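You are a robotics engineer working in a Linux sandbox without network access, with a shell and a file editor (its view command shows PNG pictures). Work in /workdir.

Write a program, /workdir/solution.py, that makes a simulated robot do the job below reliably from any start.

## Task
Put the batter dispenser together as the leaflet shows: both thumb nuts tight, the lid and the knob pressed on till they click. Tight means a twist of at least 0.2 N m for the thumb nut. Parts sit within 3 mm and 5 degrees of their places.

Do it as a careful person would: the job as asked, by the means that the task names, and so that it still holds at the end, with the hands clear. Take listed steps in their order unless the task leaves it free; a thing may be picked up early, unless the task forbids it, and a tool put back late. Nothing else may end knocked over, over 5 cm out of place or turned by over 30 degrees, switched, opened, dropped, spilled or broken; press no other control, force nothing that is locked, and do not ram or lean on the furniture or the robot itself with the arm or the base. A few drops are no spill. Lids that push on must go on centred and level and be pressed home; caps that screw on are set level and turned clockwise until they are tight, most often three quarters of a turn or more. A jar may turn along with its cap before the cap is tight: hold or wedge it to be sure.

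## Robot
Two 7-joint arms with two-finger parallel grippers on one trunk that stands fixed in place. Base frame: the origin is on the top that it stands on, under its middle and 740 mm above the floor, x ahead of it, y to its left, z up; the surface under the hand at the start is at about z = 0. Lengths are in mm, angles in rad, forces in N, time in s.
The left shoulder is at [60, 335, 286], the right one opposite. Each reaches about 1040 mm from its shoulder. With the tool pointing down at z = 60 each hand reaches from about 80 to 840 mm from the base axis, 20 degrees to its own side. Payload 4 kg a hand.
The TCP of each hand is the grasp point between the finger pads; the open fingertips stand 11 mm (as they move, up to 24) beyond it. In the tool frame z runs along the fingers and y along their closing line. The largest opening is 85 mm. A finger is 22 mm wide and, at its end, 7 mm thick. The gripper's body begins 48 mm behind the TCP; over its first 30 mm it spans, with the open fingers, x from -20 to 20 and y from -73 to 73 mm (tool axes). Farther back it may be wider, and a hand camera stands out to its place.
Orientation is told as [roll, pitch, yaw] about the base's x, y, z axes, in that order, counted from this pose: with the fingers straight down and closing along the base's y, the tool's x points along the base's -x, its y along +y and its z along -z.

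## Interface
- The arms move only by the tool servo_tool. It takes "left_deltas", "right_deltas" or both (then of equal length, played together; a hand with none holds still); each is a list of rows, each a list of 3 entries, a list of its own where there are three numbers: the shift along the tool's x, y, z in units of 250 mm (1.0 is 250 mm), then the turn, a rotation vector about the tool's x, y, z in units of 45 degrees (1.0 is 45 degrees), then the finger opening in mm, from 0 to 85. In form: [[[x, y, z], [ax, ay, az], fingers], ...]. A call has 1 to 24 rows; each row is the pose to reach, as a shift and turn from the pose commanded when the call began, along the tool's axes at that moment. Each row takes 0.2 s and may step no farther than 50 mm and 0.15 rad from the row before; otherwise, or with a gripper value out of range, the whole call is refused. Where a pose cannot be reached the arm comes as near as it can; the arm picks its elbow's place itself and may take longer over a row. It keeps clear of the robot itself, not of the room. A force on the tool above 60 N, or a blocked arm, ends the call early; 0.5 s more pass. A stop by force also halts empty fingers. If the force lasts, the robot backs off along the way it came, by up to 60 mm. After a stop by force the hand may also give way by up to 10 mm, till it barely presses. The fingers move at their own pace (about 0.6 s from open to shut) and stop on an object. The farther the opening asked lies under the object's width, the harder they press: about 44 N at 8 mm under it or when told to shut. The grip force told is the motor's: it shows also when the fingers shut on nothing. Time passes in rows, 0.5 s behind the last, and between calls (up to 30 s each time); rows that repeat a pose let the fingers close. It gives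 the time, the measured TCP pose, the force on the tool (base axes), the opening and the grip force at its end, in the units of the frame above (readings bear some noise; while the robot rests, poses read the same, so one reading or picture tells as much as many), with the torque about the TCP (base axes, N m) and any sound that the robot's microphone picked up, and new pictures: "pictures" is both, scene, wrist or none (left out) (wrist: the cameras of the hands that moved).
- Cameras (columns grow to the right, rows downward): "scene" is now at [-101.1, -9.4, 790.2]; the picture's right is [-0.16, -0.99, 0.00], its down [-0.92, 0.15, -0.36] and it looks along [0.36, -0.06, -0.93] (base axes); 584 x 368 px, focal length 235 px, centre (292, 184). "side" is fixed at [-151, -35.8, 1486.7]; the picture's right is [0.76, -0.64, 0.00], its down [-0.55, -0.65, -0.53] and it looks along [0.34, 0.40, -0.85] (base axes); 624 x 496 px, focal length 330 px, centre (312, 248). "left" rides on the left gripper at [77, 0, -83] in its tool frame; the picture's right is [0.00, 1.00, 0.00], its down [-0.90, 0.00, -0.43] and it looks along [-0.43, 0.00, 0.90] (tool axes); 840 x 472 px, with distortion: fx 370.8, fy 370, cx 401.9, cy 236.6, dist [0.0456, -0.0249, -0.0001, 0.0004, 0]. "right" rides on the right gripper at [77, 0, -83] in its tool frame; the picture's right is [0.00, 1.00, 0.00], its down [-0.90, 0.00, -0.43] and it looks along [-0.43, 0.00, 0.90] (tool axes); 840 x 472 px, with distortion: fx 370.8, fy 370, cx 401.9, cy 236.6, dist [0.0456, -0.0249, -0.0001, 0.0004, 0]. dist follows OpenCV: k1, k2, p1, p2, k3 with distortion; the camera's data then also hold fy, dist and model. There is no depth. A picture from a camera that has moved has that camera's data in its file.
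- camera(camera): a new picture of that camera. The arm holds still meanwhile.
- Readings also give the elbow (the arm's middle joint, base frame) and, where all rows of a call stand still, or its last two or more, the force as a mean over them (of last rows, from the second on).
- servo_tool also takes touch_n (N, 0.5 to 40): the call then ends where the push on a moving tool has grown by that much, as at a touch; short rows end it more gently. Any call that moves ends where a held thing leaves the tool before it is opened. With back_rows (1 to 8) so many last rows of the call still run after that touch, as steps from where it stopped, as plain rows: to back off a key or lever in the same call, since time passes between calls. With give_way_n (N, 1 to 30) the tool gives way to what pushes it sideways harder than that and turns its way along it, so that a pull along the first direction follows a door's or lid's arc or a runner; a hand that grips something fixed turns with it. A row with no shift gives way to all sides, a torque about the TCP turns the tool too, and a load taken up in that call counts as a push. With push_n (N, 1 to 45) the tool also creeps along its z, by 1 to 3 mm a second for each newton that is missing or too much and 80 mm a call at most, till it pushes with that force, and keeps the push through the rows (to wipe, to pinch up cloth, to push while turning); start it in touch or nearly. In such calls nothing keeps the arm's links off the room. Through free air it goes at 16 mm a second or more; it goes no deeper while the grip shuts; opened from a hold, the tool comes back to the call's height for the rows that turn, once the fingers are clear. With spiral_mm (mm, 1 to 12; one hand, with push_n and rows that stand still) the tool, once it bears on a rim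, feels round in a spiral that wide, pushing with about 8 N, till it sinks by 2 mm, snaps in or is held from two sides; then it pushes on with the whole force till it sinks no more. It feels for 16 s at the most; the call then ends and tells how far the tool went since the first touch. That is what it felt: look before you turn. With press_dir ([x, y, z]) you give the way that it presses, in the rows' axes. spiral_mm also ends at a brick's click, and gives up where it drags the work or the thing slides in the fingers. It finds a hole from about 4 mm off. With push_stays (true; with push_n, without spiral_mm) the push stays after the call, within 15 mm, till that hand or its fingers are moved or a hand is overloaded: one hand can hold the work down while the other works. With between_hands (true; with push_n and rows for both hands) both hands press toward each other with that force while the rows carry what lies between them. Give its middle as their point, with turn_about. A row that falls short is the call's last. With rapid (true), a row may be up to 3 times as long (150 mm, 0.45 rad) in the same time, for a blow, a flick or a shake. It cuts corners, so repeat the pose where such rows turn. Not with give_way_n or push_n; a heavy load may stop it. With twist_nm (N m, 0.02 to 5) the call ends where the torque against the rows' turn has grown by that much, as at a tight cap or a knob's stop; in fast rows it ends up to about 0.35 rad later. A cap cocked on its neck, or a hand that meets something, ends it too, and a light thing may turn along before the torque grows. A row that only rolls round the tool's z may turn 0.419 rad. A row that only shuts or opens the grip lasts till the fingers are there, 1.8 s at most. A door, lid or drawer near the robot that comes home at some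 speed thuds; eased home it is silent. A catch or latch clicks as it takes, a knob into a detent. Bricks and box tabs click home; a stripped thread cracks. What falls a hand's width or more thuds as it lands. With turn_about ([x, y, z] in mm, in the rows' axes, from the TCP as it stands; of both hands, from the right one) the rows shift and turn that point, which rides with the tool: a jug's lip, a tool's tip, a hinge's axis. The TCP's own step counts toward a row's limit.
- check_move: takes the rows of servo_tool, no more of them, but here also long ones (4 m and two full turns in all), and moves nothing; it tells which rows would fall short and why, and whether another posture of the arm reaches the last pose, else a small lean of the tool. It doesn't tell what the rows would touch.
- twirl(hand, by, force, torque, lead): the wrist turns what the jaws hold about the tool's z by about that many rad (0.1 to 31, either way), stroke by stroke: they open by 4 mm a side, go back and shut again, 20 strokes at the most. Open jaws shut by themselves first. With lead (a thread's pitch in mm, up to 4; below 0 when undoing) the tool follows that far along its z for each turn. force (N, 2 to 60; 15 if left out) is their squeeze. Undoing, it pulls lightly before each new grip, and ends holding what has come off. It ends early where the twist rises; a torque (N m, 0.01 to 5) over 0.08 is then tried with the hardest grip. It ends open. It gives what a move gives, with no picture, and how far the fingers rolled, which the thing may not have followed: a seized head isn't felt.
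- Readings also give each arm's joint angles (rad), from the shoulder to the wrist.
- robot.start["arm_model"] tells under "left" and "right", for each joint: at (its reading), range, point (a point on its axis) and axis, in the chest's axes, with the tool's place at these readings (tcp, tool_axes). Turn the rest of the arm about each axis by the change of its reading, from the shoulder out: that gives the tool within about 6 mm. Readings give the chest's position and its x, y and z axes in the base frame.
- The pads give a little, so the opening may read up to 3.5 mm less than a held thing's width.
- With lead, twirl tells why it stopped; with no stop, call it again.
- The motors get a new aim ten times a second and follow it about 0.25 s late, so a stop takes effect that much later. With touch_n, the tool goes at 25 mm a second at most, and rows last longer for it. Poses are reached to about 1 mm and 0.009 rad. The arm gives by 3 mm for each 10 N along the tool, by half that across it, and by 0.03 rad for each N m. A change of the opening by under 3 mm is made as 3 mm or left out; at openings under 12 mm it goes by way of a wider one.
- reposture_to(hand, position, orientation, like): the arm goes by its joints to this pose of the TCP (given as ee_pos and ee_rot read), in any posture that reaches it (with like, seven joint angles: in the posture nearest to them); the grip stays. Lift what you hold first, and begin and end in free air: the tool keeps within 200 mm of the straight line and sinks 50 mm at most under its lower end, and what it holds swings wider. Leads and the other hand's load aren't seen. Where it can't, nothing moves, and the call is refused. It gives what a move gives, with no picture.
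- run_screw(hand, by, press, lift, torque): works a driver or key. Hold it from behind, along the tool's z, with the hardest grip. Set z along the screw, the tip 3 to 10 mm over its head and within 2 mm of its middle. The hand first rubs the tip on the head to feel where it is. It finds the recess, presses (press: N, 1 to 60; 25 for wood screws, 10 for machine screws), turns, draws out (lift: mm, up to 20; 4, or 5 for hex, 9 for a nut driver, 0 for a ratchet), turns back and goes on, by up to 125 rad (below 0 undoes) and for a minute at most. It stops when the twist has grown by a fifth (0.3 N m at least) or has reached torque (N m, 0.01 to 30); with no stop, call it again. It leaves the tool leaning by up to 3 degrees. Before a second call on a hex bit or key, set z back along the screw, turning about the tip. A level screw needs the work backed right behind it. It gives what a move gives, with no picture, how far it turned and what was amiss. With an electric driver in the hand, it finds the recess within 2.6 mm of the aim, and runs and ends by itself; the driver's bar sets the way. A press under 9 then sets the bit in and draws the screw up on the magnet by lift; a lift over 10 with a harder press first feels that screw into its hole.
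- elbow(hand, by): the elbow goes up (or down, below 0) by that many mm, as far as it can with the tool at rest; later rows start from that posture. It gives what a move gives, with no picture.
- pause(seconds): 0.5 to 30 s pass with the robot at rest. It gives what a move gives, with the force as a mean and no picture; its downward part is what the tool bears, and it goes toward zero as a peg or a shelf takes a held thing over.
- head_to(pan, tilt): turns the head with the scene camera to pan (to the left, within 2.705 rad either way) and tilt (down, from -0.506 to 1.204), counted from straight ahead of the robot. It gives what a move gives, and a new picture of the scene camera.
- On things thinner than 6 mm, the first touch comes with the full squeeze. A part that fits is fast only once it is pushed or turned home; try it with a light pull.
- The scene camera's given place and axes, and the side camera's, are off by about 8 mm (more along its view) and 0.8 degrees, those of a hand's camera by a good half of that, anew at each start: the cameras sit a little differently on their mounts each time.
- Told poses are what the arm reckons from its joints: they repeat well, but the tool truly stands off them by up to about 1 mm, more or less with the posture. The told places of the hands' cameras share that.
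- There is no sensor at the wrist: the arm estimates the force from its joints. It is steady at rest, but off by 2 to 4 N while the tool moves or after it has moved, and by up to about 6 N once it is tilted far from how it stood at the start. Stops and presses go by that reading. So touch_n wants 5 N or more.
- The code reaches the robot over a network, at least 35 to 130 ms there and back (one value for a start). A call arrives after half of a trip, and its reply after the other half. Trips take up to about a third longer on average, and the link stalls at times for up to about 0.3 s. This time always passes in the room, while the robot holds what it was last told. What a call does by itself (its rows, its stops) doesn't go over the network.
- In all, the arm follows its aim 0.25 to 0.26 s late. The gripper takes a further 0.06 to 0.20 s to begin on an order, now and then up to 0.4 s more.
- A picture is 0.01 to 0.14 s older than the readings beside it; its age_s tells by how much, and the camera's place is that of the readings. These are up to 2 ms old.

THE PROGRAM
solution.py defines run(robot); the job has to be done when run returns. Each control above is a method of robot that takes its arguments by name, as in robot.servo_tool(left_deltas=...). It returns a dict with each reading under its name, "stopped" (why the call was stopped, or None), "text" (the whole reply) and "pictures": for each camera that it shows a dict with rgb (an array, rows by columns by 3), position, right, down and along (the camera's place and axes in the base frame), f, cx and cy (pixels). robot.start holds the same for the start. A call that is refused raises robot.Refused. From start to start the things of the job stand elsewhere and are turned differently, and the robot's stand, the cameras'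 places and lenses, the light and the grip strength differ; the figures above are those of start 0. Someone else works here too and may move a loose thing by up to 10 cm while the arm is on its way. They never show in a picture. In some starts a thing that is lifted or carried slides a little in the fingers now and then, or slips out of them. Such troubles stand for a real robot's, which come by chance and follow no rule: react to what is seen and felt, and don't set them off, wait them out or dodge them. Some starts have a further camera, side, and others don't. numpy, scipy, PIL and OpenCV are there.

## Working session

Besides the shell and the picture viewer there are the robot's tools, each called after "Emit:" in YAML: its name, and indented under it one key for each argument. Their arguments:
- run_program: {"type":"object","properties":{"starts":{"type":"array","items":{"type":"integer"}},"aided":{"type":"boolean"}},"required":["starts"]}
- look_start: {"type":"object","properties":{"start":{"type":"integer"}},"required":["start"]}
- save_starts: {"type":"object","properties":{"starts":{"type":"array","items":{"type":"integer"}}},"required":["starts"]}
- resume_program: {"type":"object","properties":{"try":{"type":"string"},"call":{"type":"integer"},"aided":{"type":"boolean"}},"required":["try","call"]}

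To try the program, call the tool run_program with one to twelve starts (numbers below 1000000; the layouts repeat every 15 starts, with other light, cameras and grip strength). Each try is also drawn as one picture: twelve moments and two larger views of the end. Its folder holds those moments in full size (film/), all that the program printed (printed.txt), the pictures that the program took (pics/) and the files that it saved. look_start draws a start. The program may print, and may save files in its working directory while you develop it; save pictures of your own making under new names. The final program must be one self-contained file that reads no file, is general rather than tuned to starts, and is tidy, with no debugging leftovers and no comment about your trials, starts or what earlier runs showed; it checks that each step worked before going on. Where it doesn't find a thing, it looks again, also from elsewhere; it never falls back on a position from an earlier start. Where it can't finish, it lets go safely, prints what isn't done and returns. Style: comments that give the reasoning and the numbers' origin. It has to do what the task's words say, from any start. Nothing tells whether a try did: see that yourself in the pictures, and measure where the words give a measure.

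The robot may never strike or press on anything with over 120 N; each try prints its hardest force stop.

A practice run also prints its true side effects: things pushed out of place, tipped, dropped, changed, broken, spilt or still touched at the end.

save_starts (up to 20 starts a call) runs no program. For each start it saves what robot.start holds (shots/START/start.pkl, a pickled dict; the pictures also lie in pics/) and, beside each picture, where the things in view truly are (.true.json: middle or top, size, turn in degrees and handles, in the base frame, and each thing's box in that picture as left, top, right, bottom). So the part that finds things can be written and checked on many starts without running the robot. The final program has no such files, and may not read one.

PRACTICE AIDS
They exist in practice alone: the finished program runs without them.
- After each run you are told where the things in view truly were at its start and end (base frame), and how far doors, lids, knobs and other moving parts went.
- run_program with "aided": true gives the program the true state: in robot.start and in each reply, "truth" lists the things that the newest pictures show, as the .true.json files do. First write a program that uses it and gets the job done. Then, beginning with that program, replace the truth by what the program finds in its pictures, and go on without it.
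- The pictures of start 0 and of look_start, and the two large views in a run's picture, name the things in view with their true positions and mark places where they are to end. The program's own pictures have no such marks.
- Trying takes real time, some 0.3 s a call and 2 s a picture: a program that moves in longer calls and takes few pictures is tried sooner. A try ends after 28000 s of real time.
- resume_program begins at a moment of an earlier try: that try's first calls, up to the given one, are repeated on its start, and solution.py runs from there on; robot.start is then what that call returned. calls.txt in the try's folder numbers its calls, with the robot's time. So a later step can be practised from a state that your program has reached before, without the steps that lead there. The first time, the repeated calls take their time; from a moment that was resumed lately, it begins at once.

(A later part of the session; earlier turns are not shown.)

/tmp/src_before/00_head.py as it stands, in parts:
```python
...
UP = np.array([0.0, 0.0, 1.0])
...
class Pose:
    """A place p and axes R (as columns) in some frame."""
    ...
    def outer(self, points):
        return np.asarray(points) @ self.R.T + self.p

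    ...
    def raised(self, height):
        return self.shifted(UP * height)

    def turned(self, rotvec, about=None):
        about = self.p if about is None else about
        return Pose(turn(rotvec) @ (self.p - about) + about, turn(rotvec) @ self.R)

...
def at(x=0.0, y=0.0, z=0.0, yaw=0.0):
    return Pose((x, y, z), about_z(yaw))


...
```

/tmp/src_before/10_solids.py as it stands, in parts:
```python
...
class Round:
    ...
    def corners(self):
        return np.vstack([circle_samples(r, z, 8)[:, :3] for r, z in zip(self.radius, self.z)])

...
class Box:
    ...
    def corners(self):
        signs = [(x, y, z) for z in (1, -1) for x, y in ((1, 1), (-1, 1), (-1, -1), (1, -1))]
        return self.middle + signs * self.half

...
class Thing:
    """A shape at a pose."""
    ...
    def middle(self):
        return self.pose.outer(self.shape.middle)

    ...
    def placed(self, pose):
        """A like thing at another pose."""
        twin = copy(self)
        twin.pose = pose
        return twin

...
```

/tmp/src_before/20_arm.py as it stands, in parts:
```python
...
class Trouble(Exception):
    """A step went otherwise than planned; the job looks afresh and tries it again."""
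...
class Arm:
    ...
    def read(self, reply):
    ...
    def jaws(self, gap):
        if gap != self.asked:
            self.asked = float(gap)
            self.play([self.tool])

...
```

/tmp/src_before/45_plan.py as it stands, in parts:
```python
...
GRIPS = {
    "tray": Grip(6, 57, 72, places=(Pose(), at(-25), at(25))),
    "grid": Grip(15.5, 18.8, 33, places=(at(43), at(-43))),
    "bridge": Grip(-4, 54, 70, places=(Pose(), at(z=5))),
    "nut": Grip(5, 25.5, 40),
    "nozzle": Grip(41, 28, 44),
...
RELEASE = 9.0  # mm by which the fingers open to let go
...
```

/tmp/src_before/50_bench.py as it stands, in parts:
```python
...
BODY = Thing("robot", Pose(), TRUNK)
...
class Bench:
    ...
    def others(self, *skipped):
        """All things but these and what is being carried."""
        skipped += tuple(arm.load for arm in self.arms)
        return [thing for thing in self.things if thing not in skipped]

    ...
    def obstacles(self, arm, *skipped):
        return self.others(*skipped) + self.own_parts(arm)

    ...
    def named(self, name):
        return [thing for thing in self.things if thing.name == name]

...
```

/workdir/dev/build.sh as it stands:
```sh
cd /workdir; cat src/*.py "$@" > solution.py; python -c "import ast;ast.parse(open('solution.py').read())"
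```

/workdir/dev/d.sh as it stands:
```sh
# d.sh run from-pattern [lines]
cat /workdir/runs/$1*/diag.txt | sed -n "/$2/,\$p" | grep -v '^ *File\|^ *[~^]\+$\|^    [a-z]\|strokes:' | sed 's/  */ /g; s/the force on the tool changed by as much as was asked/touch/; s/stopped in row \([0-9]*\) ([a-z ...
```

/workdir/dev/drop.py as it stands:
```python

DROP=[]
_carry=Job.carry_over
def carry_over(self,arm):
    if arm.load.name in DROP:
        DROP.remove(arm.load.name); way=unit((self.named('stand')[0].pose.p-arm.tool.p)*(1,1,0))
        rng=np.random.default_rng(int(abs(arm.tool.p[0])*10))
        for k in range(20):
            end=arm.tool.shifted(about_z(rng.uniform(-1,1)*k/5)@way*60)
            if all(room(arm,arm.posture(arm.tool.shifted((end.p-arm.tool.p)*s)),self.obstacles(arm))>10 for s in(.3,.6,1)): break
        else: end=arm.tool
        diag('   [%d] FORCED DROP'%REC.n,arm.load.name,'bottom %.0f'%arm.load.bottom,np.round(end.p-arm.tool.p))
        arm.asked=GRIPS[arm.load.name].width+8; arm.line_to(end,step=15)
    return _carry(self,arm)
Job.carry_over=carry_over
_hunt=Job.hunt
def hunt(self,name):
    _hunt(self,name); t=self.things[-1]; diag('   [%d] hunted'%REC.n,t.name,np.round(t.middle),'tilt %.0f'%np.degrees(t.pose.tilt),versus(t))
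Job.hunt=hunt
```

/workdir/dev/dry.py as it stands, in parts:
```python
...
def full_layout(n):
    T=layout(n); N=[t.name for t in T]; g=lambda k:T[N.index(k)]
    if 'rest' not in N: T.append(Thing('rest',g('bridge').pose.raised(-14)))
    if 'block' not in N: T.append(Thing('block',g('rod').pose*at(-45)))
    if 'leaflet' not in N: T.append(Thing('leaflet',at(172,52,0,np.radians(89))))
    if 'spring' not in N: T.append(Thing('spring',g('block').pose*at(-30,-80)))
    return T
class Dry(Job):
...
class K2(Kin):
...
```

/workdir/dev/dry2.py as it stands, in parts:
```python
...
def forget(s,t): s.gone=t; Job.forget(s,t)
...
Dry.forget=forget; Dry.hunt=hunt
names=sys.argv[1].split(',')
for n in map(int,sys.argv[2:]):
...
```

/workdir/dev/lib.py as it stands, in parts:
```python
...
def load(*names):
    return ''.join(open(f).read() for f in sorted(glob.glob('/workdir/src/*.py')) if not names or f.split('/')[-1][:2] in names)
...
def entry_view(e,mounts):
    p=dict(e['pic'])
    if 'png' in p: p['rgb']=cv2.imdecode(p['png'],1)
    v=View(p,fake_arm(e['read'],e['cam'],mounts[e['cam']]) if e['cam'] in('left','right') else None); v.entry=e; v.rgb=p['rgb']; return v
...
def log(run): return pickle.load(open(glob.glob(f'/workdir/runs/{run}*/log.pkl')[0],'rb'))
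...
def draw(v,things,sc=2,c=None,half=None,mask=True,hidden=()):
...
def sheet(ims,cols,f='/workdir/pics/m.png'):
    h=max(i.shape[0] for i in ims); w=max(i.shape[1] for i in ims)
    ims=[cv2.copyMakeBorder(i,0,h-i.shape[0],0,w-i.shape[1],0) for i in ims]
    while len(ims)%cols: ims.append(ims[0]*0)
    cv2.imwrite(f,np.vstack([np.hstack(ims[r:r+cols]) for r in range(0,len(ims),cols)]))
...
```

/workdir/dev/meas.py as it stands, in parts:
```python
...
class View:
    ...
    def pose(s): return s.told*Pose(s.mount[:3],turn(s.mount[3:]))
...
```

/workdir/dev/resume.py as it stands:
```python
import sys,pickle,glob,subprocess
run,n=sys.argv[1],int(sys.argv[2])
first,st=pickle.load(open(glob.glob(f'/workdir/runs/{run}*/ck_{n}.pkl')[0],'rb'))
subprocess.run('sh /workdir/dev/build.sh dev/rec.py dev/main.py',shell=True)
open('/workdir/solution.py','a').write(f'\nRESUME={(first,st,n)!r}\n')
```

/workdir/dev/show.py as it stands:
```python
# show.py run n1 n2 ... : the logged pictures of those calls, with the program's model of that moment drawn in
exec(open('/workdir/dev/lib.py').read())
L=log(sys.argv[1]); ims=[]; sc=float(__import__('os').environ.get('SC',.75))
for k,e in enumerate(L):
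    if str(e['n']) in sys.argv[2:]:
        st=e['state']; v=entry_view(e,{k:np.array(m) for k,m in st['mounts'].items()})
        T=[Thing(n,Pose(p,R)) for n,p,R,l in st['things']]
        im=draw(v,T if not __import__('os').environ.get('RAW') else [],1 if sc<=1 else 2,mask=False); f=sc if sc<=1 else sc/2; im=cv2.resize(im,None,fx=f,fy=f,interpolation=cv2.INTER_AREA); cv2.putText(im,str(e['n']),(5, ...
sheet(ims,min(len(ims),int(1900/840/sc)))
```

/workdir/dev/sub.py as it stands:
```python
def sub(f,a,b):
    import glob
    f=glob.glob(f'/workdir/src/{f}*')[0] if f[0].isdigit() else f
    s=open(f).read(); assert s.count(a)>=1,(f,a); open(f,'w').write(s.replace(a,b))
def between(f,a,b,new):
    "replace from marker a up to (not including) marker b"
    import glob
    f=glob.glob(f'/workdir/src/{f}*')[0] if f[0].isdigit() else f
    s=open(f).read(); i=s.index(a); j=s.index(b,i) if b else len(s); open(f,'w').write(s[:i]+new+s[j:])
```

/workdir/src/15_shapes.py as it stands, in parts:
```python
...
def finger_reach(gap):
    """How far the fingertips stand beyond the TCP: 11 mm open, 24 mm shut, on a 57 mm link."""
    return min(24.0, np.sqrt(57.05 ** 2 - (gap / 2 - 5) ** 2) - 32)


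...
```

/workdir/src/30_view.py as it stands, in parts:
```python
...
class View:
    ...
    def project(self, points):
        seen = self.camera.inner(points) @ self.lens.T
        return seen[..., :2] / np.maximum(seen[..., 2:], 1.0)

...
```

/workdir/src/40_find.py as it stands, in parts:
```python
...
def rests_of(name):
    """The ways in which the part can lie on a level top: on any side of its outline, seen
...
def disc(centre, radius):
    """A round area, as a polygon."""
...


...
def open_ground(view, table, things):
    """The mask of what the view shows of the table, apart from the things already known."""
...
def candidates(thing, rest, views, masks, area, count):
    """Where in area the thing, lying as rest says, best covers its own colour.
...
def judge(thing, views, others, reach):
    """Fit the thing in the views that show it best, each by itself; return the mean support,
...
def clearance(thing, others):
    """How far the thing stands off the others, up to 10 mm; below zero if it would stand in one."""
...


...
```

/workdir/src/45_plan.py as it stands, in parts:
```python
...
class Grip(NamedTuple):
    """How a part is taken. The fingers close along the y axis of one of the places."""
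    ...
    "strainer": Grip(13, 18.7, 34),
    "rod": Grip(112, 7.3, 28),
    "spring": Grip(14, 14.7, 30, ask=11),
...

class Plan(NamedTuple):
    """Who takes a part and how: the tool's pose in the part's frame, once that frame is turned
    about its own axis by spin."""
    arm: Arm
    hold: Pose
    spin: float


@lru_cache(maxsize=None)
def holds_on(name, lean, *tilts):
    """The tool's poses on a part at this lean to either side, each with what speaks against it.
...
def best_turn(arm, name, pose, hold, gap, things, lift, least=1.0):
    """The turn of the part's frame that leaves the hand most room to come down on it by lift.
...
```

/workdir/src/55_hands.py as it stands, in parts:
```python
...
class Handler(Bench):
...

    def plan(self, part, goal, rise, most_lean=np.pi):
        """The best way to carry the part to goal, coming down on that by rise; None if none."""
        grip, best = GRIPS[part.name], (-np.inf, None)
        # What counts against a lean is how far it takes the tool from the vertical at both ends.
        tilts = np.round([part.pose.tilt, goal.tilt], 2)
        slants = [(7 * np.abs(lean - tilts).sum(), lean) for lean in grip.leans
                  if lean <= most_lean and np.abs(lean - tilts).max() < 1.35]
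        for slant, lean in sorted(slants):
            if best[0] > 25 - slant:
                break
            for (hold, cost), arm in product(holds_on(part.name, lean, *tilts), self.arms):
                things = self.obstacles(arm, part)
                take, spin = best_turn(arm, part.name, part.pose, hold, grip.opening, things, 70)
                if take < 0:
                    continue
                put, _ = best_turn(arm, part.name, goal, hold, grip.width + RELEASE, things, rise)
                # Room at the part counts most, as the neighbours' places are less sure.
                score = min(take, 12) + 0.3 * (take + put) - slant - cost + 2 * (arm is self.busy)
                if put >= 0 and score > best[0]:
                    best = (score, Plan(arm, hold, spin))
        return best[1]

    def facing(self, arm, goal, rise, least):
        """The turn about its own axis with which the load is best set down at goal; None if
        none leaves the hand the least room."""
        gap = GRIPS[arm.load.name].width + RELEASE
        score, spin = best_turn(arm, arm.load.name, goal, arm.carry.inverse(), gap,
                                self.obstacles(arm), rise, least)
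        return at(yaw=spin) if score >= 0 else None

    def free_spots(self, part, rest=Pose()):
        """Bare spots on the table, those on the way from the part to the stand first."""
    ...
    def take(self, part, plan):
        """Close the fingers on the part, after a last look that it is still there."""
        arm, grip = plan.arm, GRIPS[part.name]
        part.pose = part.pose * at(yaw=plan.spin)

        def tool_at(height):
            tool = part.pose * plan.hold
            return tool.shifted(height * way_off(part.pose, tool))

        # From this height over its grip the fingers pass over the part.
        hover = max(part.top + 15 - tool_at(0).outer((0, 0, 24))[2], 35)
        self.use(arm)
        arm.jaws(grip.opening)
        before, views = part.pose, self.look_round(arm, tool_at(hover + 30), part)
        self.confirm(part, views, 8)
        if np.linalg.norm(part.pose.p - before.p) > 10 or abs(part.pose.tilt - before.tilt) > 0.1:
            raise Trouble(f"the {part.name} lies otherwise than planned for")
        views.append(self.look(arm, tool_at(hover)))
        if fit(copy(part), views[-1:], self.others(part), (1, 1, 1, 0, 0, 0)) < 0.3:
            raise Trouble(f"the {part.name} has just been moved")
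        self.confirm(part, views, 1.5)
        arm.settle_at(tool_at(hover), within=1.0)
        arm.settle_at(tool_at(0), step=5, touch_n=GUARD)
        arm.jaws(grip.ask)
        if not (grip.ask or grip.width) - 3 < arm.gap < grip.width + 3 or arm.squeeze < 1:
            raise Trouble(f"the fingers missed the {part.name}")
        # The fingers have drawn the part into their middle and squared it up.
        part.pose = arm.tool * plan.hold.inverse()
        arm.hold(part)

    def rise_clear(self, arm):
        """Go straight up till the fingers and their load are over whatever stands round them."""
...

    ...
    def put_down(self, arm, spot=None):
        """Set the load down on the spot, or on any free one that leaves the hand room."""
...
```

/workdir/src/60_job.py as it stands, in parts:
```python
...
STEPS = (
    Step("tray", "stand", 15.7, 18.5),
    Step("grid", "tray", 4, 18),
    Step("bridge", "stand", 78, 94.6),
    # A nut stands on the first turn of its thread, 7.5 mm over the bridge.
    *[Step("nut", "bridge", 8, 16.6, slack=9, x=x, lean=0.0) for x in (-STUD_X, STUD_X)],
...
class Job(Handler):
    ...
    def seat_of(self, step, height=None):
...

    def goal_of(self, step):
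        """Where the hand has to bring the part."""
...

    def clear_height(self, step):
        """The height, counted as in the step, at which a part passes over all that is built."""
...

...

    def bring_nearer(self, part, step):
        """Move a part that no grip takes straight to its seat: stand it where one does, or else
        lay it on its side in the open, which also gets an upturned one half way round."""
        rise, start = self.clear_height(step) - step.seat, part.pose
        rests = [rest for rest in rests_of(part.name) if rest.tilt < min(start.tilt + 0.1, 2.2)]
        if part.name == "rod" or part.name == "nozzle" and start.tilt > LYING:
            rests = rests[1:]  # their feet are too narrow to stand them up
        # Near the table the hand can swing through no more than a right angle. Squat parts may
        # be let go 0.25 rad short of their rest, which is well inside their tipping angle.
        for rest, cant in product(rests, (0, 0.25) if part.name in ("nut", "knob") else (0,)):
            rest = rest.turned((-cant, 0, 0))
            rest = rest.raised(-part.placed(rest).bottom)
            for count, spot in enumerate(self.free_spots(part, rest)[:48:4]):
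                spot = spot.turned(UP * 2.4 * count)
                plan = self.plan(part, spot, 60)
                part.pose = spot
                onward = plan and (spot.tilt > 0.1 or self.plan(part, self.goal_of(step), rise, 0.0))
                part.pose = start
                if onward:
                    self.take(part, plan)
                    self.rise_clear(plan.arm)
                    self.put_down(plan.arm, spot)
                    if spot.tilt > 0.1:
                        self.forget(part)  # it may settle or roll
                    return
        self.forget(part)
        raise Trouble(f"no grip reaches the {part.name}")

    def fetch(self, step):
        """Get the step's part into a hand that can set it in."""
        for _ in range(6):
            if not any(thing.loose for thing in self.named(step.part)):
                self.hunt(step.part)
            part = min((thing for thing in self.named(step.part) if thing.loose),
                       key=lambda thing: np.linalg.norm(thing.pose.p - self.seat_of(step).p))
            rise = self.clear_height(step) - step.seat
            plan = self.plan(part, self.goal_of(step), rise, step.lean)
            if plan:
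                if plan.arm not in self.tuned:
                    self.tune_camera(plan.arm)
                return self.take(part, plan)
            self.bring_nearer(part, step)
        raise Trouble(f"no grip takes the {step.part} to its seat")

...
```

```bash
cd /workdir && cat > /tmp/t8.py <<'EOF'
src=open('/workdir/dev/dry2.py').read()
sys_argv=None
exec(src.split("names=sys.argv")[0])
ims=[]
def top(b,p,label):
    im=np.full((450,450,3),255,np.uint8); c=p.middle
    px=lambda P:np.int32(np.c_[225-(P[:,1]-c[1]),225-(P[:,0]-c[0])])
    for t in b.things+[BODY]:
        for s in t.shape.solids:
            cv2.polylines(im,[cv2.convexHull(px((t.pose*s.place).outer(s.corners())))],True,(0,0,255) if t is p else (0,0,0),1)
        u=px(t.middle[None])[0]; cv2.putText(im,t.name+'%d'%t.top,tuple(map(int,u)),0,.4,(200,0,0),1)
    cv2.putText(im,label,(5,15),0,.5,(0,0,255),1); cv2.rectangle(im,(0,0),(449,449),(0,0,0)); ims.append(im)
want={(2,'nut',90),(6,'nozzle',56),(6,'nozzle',115),(14,'nozzle',56),(9,'nut',90),(9,'nozzle',90),(9,'nozzle',115),(9,'rod',87),(11,'rod',87),(11,'spring',90)}
names='nut,nozzle,rod,spring,knob'.split(',')
for n in (2,6,14,9,11):
  rng=np.random.default_rng(n)
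  for k,st in enumerate(STEPS):
    if st.part not in names or k==3: continue
    for rest in rests_of(st.part)[1:]:
        r=K2(n); b=Dry(r); b.things=full_layout(n)
        for s in STEPS[:k]:
            p=[t for t in b.named(s.part) if t.loose][0]; p.pose=b.seat_of(s); p.loose=False; b.built.append(p)
        p=[t for t in b.named(st.part) if t.loose][0]; home=p.pose.p*(1,1,0)
        for j in range(300):
            p.pose=at(*(home+np.r_[rng.normal(0,25+j/4,2),0]),rng.uniform(0,6.3))*rest
            if clearance(p,b.others(p)+[BODY])>1: break
        if (n,st.part,round(np.degrees(rest.tilt))) in want: top(b,p,'%d %s %d %s'%(n,st.part,np.degrees(rest.tilt),np.round(p.middle[:2])))
sheet(ims,4)
EOF
python /tmp/t8.py
```

```text
(no output)
```

View /workdir/pics/m.png

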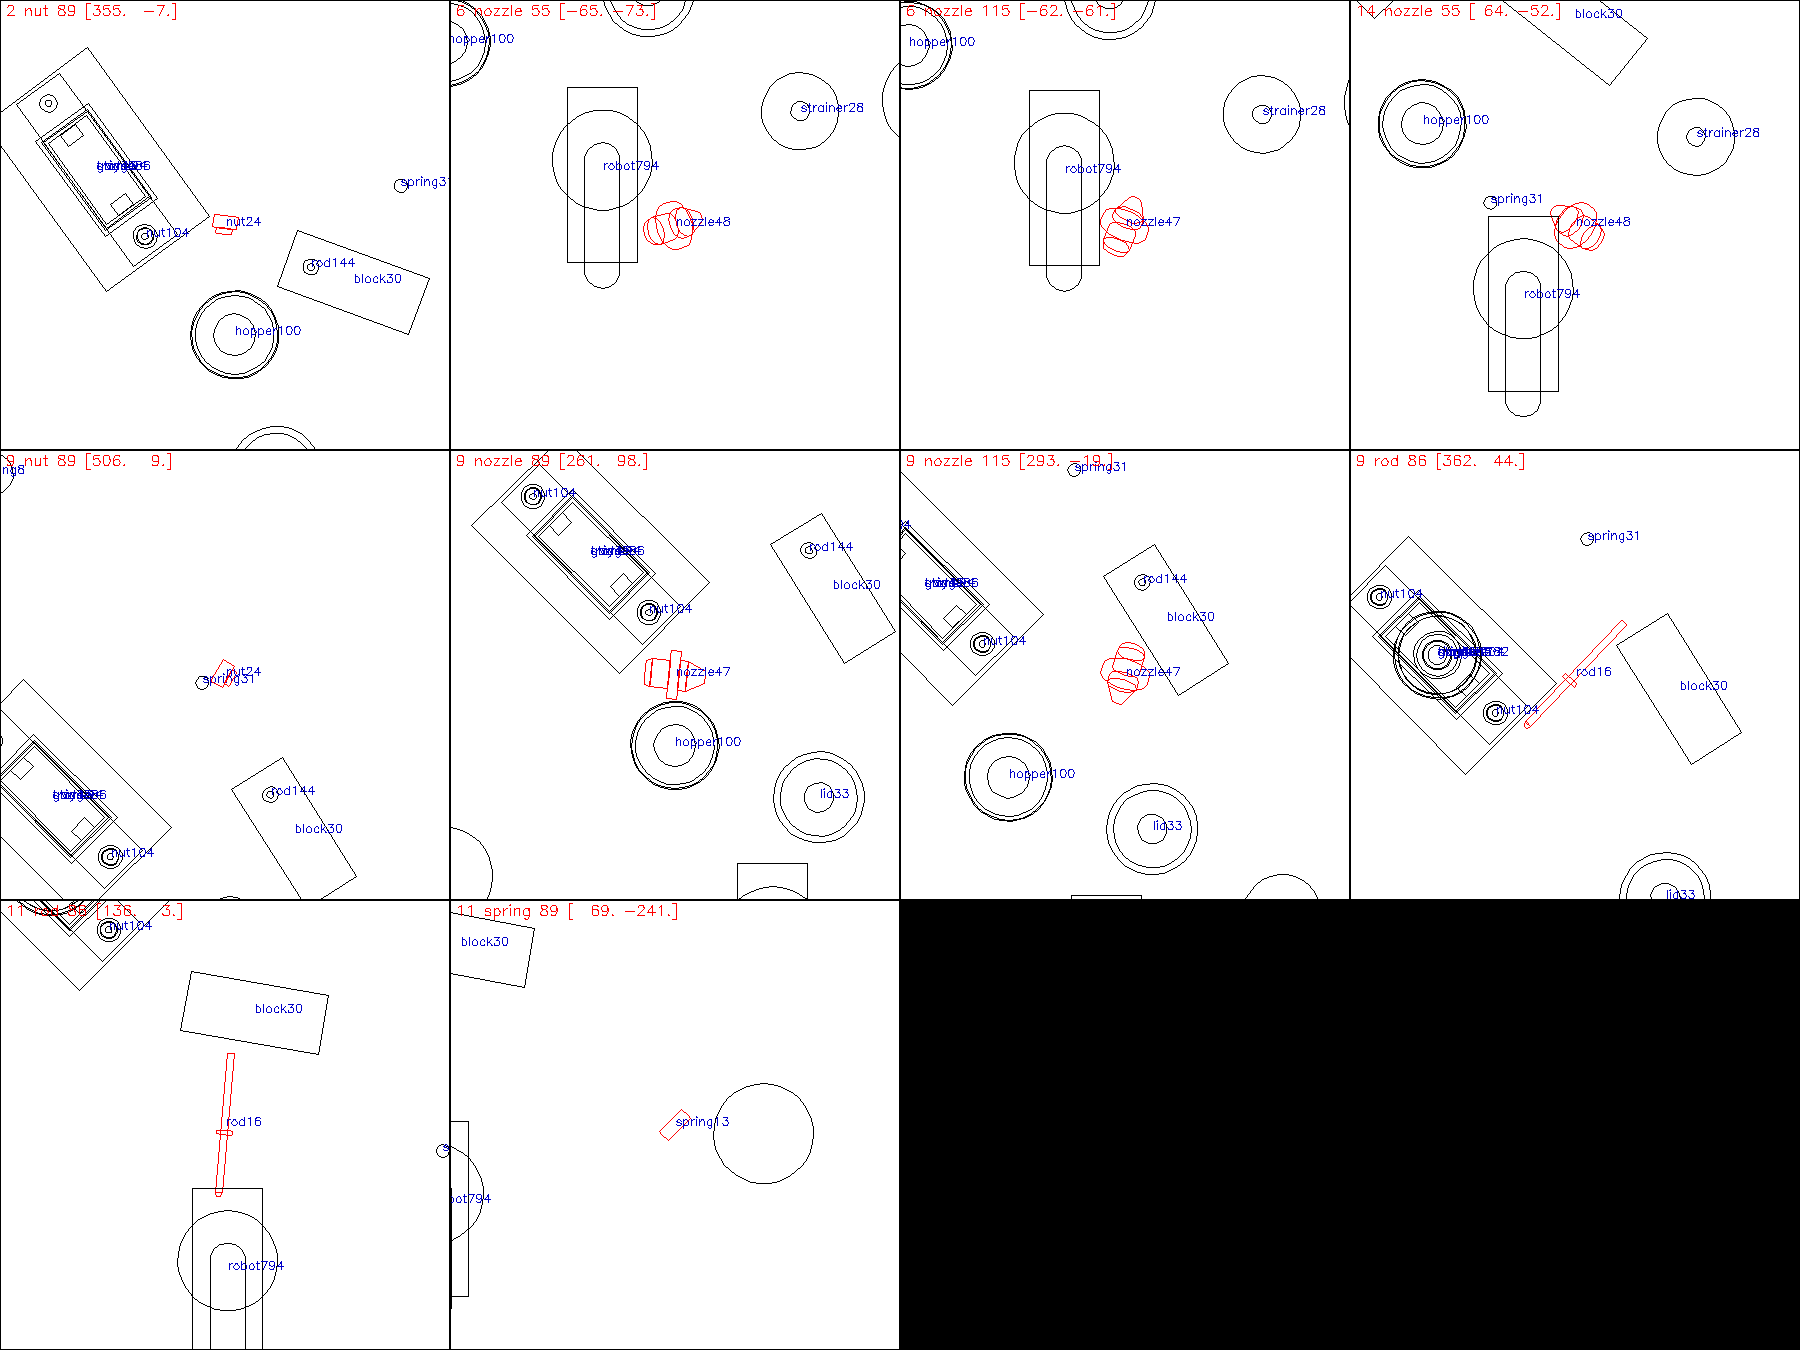

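```bash
cd /workdir && cat > /tmp/e.py <<'EOF'
exec(open('/workdir/dev/sub.py').read())
between('45','class Plan(NamedTuple):','@lru_cache(maxsize=None)\ndef holds_on','''class Plan(NamedTuple):
    """Who takes a part and how: the tool's pose in the part's frame, once that frame is turned
    about its own axis by spin, and the opening on the way in."""
    arm: Arm
    hold: Pose
    spin: float
    opening: float


''')
sub('45','"rod": Grip(112, 7.3, 28),','"rod": Grip(112, 7.3, 28, places=(Pose(), at(z=-70), at(z=-100))),')
between('55','    def plan(self','    def facing(','''    @lru_cache(maxsize=1000)
    def turn_to_take(self, arm, part, pose, hold, opening):
        return best_turn(arm, part.name, pose, hold, opening, self.obstacles(arm, part), 70)

    def plan(self, part, goal, rise, most_lean=np.pi):
        """The best way to carry the part to goal, coming down on that by rise; None if none."""
        grip, best = GRIPS[part.name], (-np.inf, None)
        # What counts against a lean is how far it takes the tool from the vertical at both ends.
        # Fingers that pass the part by only 4 mm a side are for tight spots.
        tilts = np.round([part.pose.tilt, goal.tilt], 2)
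        ways = [(7 * np.abs(lean - tilts).sum() + 12 * (opening < grip.opening), lean, opening)
                for lean, opening in product(grip.leans, (grip.opening, grip.width + 8))
                if lean <= most_lean and np.abs(lean - tilts).max() < 1.35]
        for price, lean, opening in sorted(ways):
            if best[0] > 25 - price:
                break
            for (hold, cost), arm in product(holds_on(part.name, lean, *tilts), self.arms):
                take, spin = self.turn_to_take(arm, part, part.pose, hold, opening)
                if take < 0:
                    continue
                put, _ = best_turn(arm, part.name, goal, hold, grip.width + RELEASE,
                                   self.obstacles(arm, part), rise)
                # Room at the part counts most, as the neighbours' places are less sure.
                score = min(take, 12) + 0.3 * (take + put) - price - cost + 2 * (arm is self.busy)
                if put >= 0 and score > best[0]:
                    best = (score, Plan(arm, hold, spin, opening))
        return best[1]

''')
sub('55','arm.jaws(grip.opening)','arm.jaws(round(plan.opening))')
between('60','    def bring_nearer(','    def fetch(','''    def plan_to_seat(self, part, step):
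        return self.plan(part, self.goal_of(step), self.clear_height(step) - step.seat, step.lean)

    def plan_halfway(self, part, step, rests, count):
        """A plan and a spot, out of so many, to set the part down so that the next grip takes it
        to its seat, or, if it is laid on its side, at least stands it up. None if there is none."""
        start = part.pose
        # Near the table the hand can swing through no more than a right angle. Squat parts may
        # be let go 0.25 rad short of their rest, which is well inside their tipping angle.
        for rest, cant in product(rests, (0, 0.25) if part.name in ("nut", "knob") else (0,)):
            for index, spot in enumerate(self.free_spots(part, rest)[:4 * count:4]):
                spot = spot.turned(UP * 2.4 * index)  # the golden angle spreads the headings
                release = spot.turned(-cant * spot.R[:, 0])
                release = release.raised(-part.placed(release).bottom)
                plan = self.plan(part, release, 60)
                part.pose = spot
                onward = plan and (self.plan_to_seat(part, step) or rest.tilt > LYING > rests[0].tilt
                                   and self.plan_halfway(part, step, rests[:1], 3))
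                part.pose = start
                if onward:
                    return plan, release

    def bring_nearer(self, part, step):
        """Move a part that no grip takes straight to its seat."""
        rests = [rest for rest in rests_of(part.name) if rest.tilt < min(part.pose.tilt + 0.1, 2.2)]
        if part.name == "rod" or part.name == "nozzle" and part.pose.tilt > LYING:
            rests = rests[1:]  # their feet are too narrow to stand them up
        way = self.plan_halfway(part, step, rests, 12)
        if not way:
            self.forget(part)
            raise Trouble(f"no grip reaches the {part.name}")
        plan, spot = way
        self.take(part, plan)
        self.rise_clear(plan.arm)
        self.put_down(plan.arm, spot)
        if spot.tilt > 0.1:
            self.forget(part)  # it may settle or roll

''')
sub('60','''            rise = self.clear_height(step) - step.seat
            plan = self.plan(part, self.goal_of(step), rise, step.lean)
''','''            plan = self.plan_to_seat(part, step)
''')
EOF
python /tmp/e.py
export OMP_NUM_THREADS=1; timeout 570 python dev/dry2.py nut,nozzle,rod,spring,knob 6 2 > /tmp/a.txt 2>&1 & timeout 570 python dev/dry2.py nut,nozzle,rod,spring,knob 9 11 >/tmp/b.txt 2>&1; wait; cat /tmp/a.txt /tmp/b.txt
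```

```text
6 nut [511. 466.] t54:r0(+54) ^92/174 17 3s
6 nut [511. 466.] t90:l74(-16) t54:l46(+14) t0:l0(+0) _35/152 23 19s
6 nut [511. 466.] t180:l149(-31) t90:l59(-31) t0:l0(+0) _35/155 21 13s
6 nozzle [ -36. -106.] FAIL no grip reaches the nozzle 5 6s
6 nozzle [ -36. -106.] t90:r59(-42) _31/411 23 14s
6 nozzle [ -36. -106.] FAIL no grip reaches the nozzle 5 7s
6 nozzle [ -36. -106.] FAIL no grip reaches the nozzle 5 2s
6 rod [286. -92.] t87:l74(-12) ^52/158 17 4s
6 spring [357.   7.] t90:l74(-16) _35/157 13 2s
6 knob [614. 353.] t72:l59(-19) t0:l5(-5) _31/155 17 6s
6 knob [614. 353.] t90:l59(-31) t0:l5(-5) _32/155 22 7s
6 knob [614. 353.] t180:l149(-31) t90:l59(-31) t0:l0(+0) _32/164 21 14s
2 nut [407. -51.] t54:l5(+48) t0:l0(+0) _112/136 16 5s
2 nut [407. -51.] FAIL no grip reaches the nut 7 6s
2 nut [407. -51.] t180:l149(-31) t90:l59(-31) t0:l0(+0) _35/135 23 15s
2 nozzle [ 249. -277.] t56:l32(-24) ^61/128 21 4s
2 nozzle [ 249. -277.] t90:r59(-31) ^31/131 17 3s
2 nozzle [ 249. -277.] t115:r74(-41) ^32/366 17 2s
2 nozzle [ 249. -277.] FAIL no grip reaches the nozzle 7 0s
2 rod [313. -93.] t87:r59(-28) ^63/153 20 3s
2 spring [ 394. -183.] t90:r74(-16) ^35/113 16 1s
2 knob [828. 329.] t72:l32(-41) ^91/198 19 3s
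2 knob [828. 329.] t90:l90(-15) t72:l46(-26) t0:l5(-5) _31/148 21 7s
2 knob [828. 329.] t180:l135(+45) t90:l59(-31) t0:l0(+0) _32/149 25 10s
9 nut [485. -27.] t54:r0(+54) ^61/122 13 1s
9 nut [485. -27.] FAIL no grip reaches the nut 6 8s
9 nut [485. -27.] t180:r149(-31) t90:r59(-31) t0:r0(+0) _35/119 20 21s
9 nozzle [260.   5.] t56:r59(+3) ^122/122 20 4s
9 nozzle [260.   5.] FAIL no grip reaches the nozzle 6 5s
9 nozzle [260.   5.] FAIL no grip reaches the nozzle 6 6s
9 nozzle [260.   5.] FAIL no grip reaches the nozzle 6 2s
9 rod [386. -36.] t87:l90(-3) t87:l74(-12) ^96/175 22 13s
9 spring [498.  32.] t90:l74(-16) _35/128 15 3s
9 knob [751. 503.] t72:l59(-19) t0:l0(+0) _32/189 15 4s
9 knob [751. 503.] t90:l59(-31) t0:l0(+0) _32/189 15 4s
9 knob [751. 503.] t180:l149(-31) t90:l59(-31) t0:l0(+0) _32/131 22 10s
11 nut [627. 267.] t54:l46(-8) t0:l0(+0) _35/163 18 3s
11 nut [627. 267.] t90:l59(-31) t0:l0(+0) _35/165 21 4s
11 nut [627. 267.] t180:l135(+45) t90:l59(-31) t0:l0(+0) _35/157 21 14s
11 nozzle [486.  89.] t56:l11(-44) _31/70 11 6s
11 nozzle [486.  89.] t90:r74(+16) _109/146 14 3s
11 nozzle [486.  89.] t115:r74(-41) _32/127 14 2s
11 nozzle [486.  89.] FAIL no grip reaches the nozzle 5 0s
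11 rod [256.  17.] t87:l90(-3) t87:l74(-12) ^96/113 21 9s
11 spring [ 110. -215.] FAIL no grip reaches the spring 5 2s
11 knob [669. 179.] t72:l32(-41) ^92/166 16 3s
11 knob [669. 179.] t90:l59(-31) t0:l0(+0) _32/123 19 4s
11 knob [669. 179.] t180:l149(-31) t90:l59(-31) t0:l0(+0) _32/123 23 9s
```

```bash
cd /workdir && cat > dev/rd.sh <<'EOF'
# rd.sh RUN N "DROP list" : resume build with the drop harness
cd /workdir; python dev/resume.py $1 $2; cat dev/drop.py >> solution.py; echo "DROP=$3" >> solution.py; shift; shift; shift; for l in "$@"; do echo "$l" >> solution.py; done
EOF
cat > dev/s.sh <<'EOF'
sh /workdir/dev/d.sh $1 "${2:-step}" 2000 | grep -v "sight_base\|take [a-z]* x1\|x3 sup\|fingers rolled\|find [a-z]* [a-z]*$" | grep -v "${4:-zzzz}" | head -${3:-100}
EOF
sh dev/rd.sh 039_start104 289 "['nozzle','ring','hopper','strainer','rod','spring','lid','knob']"
```

```text
(no output)
```

Emit:
resume_program:
  try: "039_start104"
  call: 289
  aided: true

```text
start 104: the program ran to its end; ended at 1132 s after 162 calls; force stops 0; side effects: none; picture: runs/040_start104/film.png
truly, at the start (base frame, mm): dispenser stand middle [389.0, 177.0, 48.0], turned 45.0 degrees; drip tray middle [576.0, 188.0, 9.0], turned 64.0 degrees; drip grid middle [676.0, 365.0, 14.0], turned 47.0 degrees; bridge plate middle [551.0, 398.0, 18.0], turned 38.0 degrees; nozzle middle [69.0, -101.0, 30.0], turned -20.0 degrees; seal ring middle [732.0, 235.0, 4.0], turned -111.0 degrees; hopper middle [165.0, 101.0, 50.0], turned -63.0 degrees; strainer middle [152.0, -173.0, 14.0], turned 157.0 degrees; valve rod middle [299.0, -16.0, 72.0], turned 51.0 degrees; thumb nut middle [297.0, 73.0, 9.0], turned 32.0 degrees; thumb nut middle [576.0, 65.0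, 9.0], turned -55.0 degrees; hopper lid middle [446.0, 5.0, 17.0], turned -27.0 degrees; lift knob middle [795.0, 361.0, 14.0], turned 159.0 degrees; leaflet middle [389.0, 502.0, 133.0], turned 42.0 degrees; drying block middle [271.0, -51.0, 15.0], turned 51.0 degrees; wooden rest middle [551.0, 398.0, 7.0], turned 38.0 degrees
truly, at the end (base frame, mm): dispenser stand middle [389.0, 177.0, 48.0], turned 45.0 degrees; drip tray middle [390.0, 177.0, 25.0], turned 45.0 degrees; drip grid middle [389.0, 178.0, 34.0], turned 45.0 degrees; bridge plate middle [389.0, 177.0, 82.0], turned 45.0 degrees; nozzle middle [69.0, -101.0, 30.0], turned -20.0 degrees; seal ring middle [732.0, 235.0, 4.0], turned -111.0 degrees; hopper middle [165.0, 101.0, 50.0], turned -63.0 degrees; strainer middle [152.0, -173.0, 14.0], turned 157.0 degrees; valve rod middle [299.0, -16.0, 72.0], turned 51.0 degrees; thumb nut middle [447.0, 235.0, 95.0], turned 129.0 degrees; thumb nut middle [761.0, 217.0, 12.0], turned -27.0 degrees; hopper lid middle [446.0, 5.0, 17.0], turned -27.0 degrees; lift knob middle [795.0, 361.0, 14.0], turned 159.0 degrees; wooden rest middle [552.0, 397.0, 7.0], turned 37.0 degrees; drying block middle [271.0, -51.0, 15.0], turned 51.0 degrees; leaflet middle [389.0, 502.0, 133.0], turned 42.0 degrees
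nut: it left the fingers; trying again
FAILED after 4 Stuck("the nut isn't to be found")
real 214 cpu 65
```

```bash
cd /workdir && sh dev/s.sh 040 step 70
```

```text
== step 4 nut call 289 t 755 real 0
 [291] find nut 0.36 [352 84 28] t89 | 0.31 [449 179 28] t89 | stand
 [293] find nut 0.25 [358 69 28] t89 | 0.25 [363 71 28] t89 | stand
 [295] find nut 0.26 [439 154 28] t89 | 0.24 [472 172 28] t89 | stand
 [297] find nut 0.26 [440 155 28] t89 | 0.23 [439 172 28] t53 | stand
 [308] find nut 0.66 [557 35 9] t180 | 0.66 [557 35 9] t180 | 
 [308] find nut 0.42 [350 120 28] t89 | 0.42 [348 121 28] t89 | stand
 [308] find nut 0.20 [389 378 12] t0 | 0.00 [311 464 12] t0 | leaflet
 [308] find nut 0.38 [250 -71 42] t89 | 0.37 [250 -73 39] t0 | block
 [313] find nut 0.62 [557 36 9] t180 | 0.60 [557 36 9] t180 | 
 [313] hunted nut [557 36 9] tilt 180 err [-0.2 -1.4 0 ] truetilt 180
 [317] confirm nut x2 sup 0.65/0.62 moved [0.3 -0.2 0.4] [0 0 0] at [557 35.5 18.4] tilt 180.0 err [0 -1.5 0.4] truetilt 180
 [324] took nut right lean 149 gap 26.0
 [327] NOTE heard: thud | z 168.3 F [-1.2, 0.3, 1.0] gap 0.0
 [327] NOTE stopped (right hand): the held thing left the tool | z 168.3 F [-1.2, 0.3, 1.0] gap 0.0
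== step 4 nut call 329 t 843 real 55
 [339] find nut 0.31 [441 216 25] t0 | 0.28 [458 178 28] t89 | stand
 [341] find nut 0.23 [448 232 28] t89 | 0.23 [444 214 28] t53 | stand
 [343] find nut 0.28 [441 161 28] t89 | 0.27 [473 176 28] t89 | stand
 [353] find nut 0.29 [408 127 28] t53 | 0.25 [424 143 28] t53 | stand
 [363] find nut 0.44 [760 217 12] t53 | 0.43 [761 215 12] t89 | 
 [363] find nut 0.44 [439 218 28] t89 | 0.37 [444 222 25] t0 | stand
 [363] find nut 0.34 [320 320 15] t89 | 0.24 [325 321 15] t89 | leaflet
 [363] find nut 0.12 [334 -32 42] t89 | 0.10 [333 -31 42] t89 | block
 [363] find nut 0.24 [391 174 98] t89 | 0.23 [393 169 98] t89 | bridge
 [368] find nut 0.17 [761 216 12] t89 | 0.17 [762 216 12] t53 | 
 [373] find nut 0.11 [352 188 25] t180 | 0.11 [373 209 25] t0 | stand
 [377] find nut 0.30 [321 321 15] t89 | 0.28 [318 325 12] t0 | leaflet
 [413] find nut 0.63 [760 217 12] t53 | 0.43 [763 219 12] t53 | 
 [413] find nut 0.44 [443 223 25] t0 | 0.42 [437 215 28] t89 | stand
 [413] find nut 0.41 [270 473 12] t0 | 0.34 [583 576 12] t0 | leaflet
 [413] find nut 0.17 [250 -80 42] t53 | 0.16 [250 -87 42] t89 | block
 [413] find nut 0.28 [391 168 98] t89 | 0.24 [391 174 98] t89 | bridge
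 [422] find nut 0.23 [252 452 15] t89 | 0.19 [249 453 15] t89 | leaflet
 [427] find nut 0.10 [588 569 15] t53 | 0.09 [587 566 12] t0 | leaflet
 [432] find nut 0.24 [448 162 28] t89 | 0.23 [437 153 28] t89 | stand
 [438] find nut 0.28 [747 227 9] t0 | 0.25 [741 219 12] t89 | 
 [438] find nut 0.42 [443 223 25] t0 | 0.34 [438 215 28] t89 | stand
 [438] find nut 0.28 [390 168 98] t89 | 0.25 [392 174 98] t89 | bridge
 [443] find nut 0.30 [443 175 28] t89 | 0.15 [438 181 28] t89 | stand
 [447] find nut 0.01 [400 161 28] t53 | 0.00 [407 160 28] t53 | stand
 [451] find nut 0.24 [388 131 28] t89 | 0.23 [382 114 28] t89 | stand
Traceback (most recent call last):
<run_path>.Stuck: the nut isn't to be found
```

```bash
cd /workdir && python - <<'EOF'
import pickle,glob
L=pickle.load(open('/workdir/runs/040_start104/log.pkl','rb'))
print([(e['n']+0,e['cam'][0]) for e in L])
EOF
tail -n +30 runs/040_start104/calls.txt | head -12 | cut -c1-250; SC=0.75 python dev/show.py 040 315 317 318 366 368
```

```text
[(290, 'l'), (291, 'l'), (292, 'l'), (293, 'l'), (294, 'l'), (295, 'l'), (296, 'l'), (297, 'l'), (298, 'l'), (299, 'l'), (307, 'r'), (308, 'r'), (312, 'r'), (313, 'r'), (316, 'r'), (317, 'r'), (318, 'r'), (332, 'r'), (339, 'l'), (340, 'l'), (341, 'l'), (342, 'l'), (343, 'l'), (352, 'r'), (353, 'r'), (360, 'l'), (361, 'l'), (362, 'l'), (363, 'l'), (367, 'l'), (368, 'l'), (372, 'l'), (373, 'l'), (376, 'l'), (377, 'l'), (382, 'l'), (384, 'l'), (386, 'l'), (388, 'l'), (389, 'l'), (390, 'l'), (391, 'l'), (394, 'l'), (397, 'l'), (398, 'l'), (399, 'l'), (409, 'r'), (410, 'r'), (411, 'r'), (412, 'r'), (413, 'r'), (421, 'l'), (422, 'l'), (426, 'l'), (427, 'l'), (431, 'l'), (432, 'l'), (435, 'l'), (437, 'l'), (438, 'l'), (442, 'l'), (443, 'l'), (446, 'l'), (447, 'l'), (450, 'l'), (451, 'l')]
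30 77.5 s reposture_to
31 80.7 s reposture_to
32 83.9 s reposture_to
33 84.7 s reposture_to
34 85.6 s reposture_to
35 89.2 s reposture_to
36 92.9 s reposture_to
37 93.9 s servo_tool
38 96.0 s servo_tool
39 97.8 s servo_tool
40 99.7 s servo_tool
41 121.7 s reposture_to
```

View /workdir/pics/m.png

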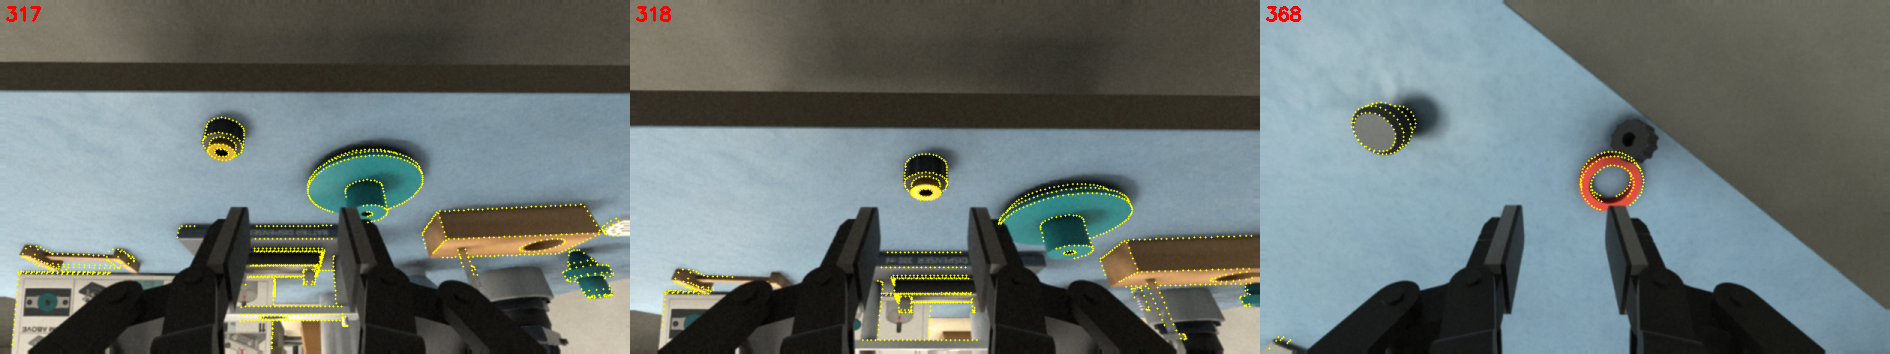

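```bash
cd /workdir && grep -n "^3[12][0-9] " runs/040_start104/calls.txt | cut -c1-200; head -3 runs/040_start104/calls.txt; cat > /tmp/t9.py <<'EOF'
exec(open('/workdir/dev/lib.py').read())
L=log('040'); E=[e for e in L if e['n'] in (367,368)]; st=E[-1]['state']; M={k:np.array(m) for k,m in st['mounts'].items()}
V=[entry_view(e,M) for e in E]; O=[Thing(n,Pose(p,R)) for n,p,R,l in st['things']]; tb=np.array(st['table'])
t=[t for e in E for t in e['truth'] if t['name']=='thumb nut' and t['centre'][2]<20][-1]; print(t); c=np.array(t['centre'])
masks=[open_ground(v,tb,O) for v in V]; ims=[]; best=[]
for rest in rests_of('nut'):
    for merit,pose in candidates(Thing('nut'),rest,V,masks,disc(c,25),8):
        x=Thing('nut',pose); s=judge(x,V,O,8); print('t%.0f merit %.2f sup %.2f clear %.1f'%(np.degrees(rest.tilt),merit,s,clearance(x,O)),np.round(x.middle-c,1)); best.append((s,x))
x=max(best,key=lambda b:b[0])[1]
for v,m in zip(V,masks):
    v.free=m; ims.append(draw(v,[x],4,c,250)); 
    u=v.project(c)*4; ims.append(cv2.getRectSubPix(cv2.cvtColor(cv2.resize(np.uint8(v.layers['black']*255),None,fx=4,fy=4),cv2.COLOR_GRAY2BGR),(500,500),tuple(map(float,u))))
sheet(ims,4)
for h,c in holds_on('nut',2.6,3.14,1.82): print(np.round(h.outer([(-11,0,finger_reach(25.5)),(11,0,finger_reach(25.5))]),1).tolist(),c)
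EOF
python /tmp/t9.py
```

```text
310:310 808.2 s reposture_to
311:311 809.8 s reposture_to
312:312 810.8 s servo_tool
313:313 812.6 s servo_tool
314:314 818.5 s servo_tool
315:315 822.8 s reposture_to
316:316 823.9 s servo_tool
317:317 825.6 s servo_tool
318:318 827.0 s servo_tool
319:319 827.9 s servo_tool
320:320 830.4 s servo_tool
321:321 831.2 s servo_tool
322:322 832.0 s servo_tool
323:323 832.8 s servo_tool
324:324 834.0 s servo_tool
325:325 835.5 s servo_tool
326:326 836.6 s reposture_to
327:327 841.1 s reposture_to
328:328 842.3 s servo_tool
329:329 843.4 s servo_tool
1 1.2 s servo_tool
2 2.4 s servo_tool
3 18.8 s reposture_to
{'name': 'thumb nut', 'centre': [761.0, 217.0, 12.0], 'size': [26.0, 26.0, 18.0], 'yaw': -27.0, 'tilt': 50, 'foot_top_z': [-7.0, 31.0]}
t0 merit 0.22 sup 0.38 clear 2.8 [ 2.  -0.3 -3. ]
t0 merit 0.11 sup 0.22 clear 8.4 [ 9.9  6.2 -3. ]
t54 merit 0.17 sup 0.29 clear -0.5 [-1.8  2.8 -0.1]
t54 merit 0.17 sup 0.53 clear 1.8 [-0.9 -0.1 -0.1]
t54 merit 0.13 sup 0.26 clear 1.9 [ 4.2  1.4 -0.1]
t54 merit 0.13 sup 0.33 clear 1.5 [-0.9  0.2 -0.1]
t54 merit 0.13 sup 0.22 clear -2.6 [-6.2 15.3 -0.1]
t54 merit 0.13 sup 0.20 clear 2.5 [ 3.9 10.7 -0.1]
t90 merit 0.22 sup 0.31 clear 0.4 [ 0.2 -0.6  0.2]
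t90 merit 0.22 sup 0.21 clear 0.5 [-1.6  0.6  0.2]
t90 merit 0.17 sup 0.24 clear 6.9 [8.5 7.7 0.2]
t90 merit 0.17 sup 0.28 clear 1.6 [1.2 3.6 0.2]
t90 merit 0.14 sup 0.19 clear -1.6 [-11.6  15.2   0.2]
t90 merit 0.14 sup 0.20 clear -2.6 [-4.4 11.   0.2]
t180 merit 0.19 sup 0.25 clear -0.6 [-1.8 -0.1 -3. ]
t180 merit 0.19 sup 0.25 clear -0.5 [-1.7 -0.1 -3. ]
t180 merit 0.13 sup 0.20 clear -3.0 [-2.7  7.5 -3. ]
t180 merit 0.13 sup 0.22 clear -2.9 [-2.8  7.4 -3. ]
[[-13.4, 0.0, 3.3], [5.4, 0.0, 14.7]] 7.870486195780478
[[-5.4, 0.0, 14.7], [13.4, 0.0, 3.3]] 18.270486195780478
```

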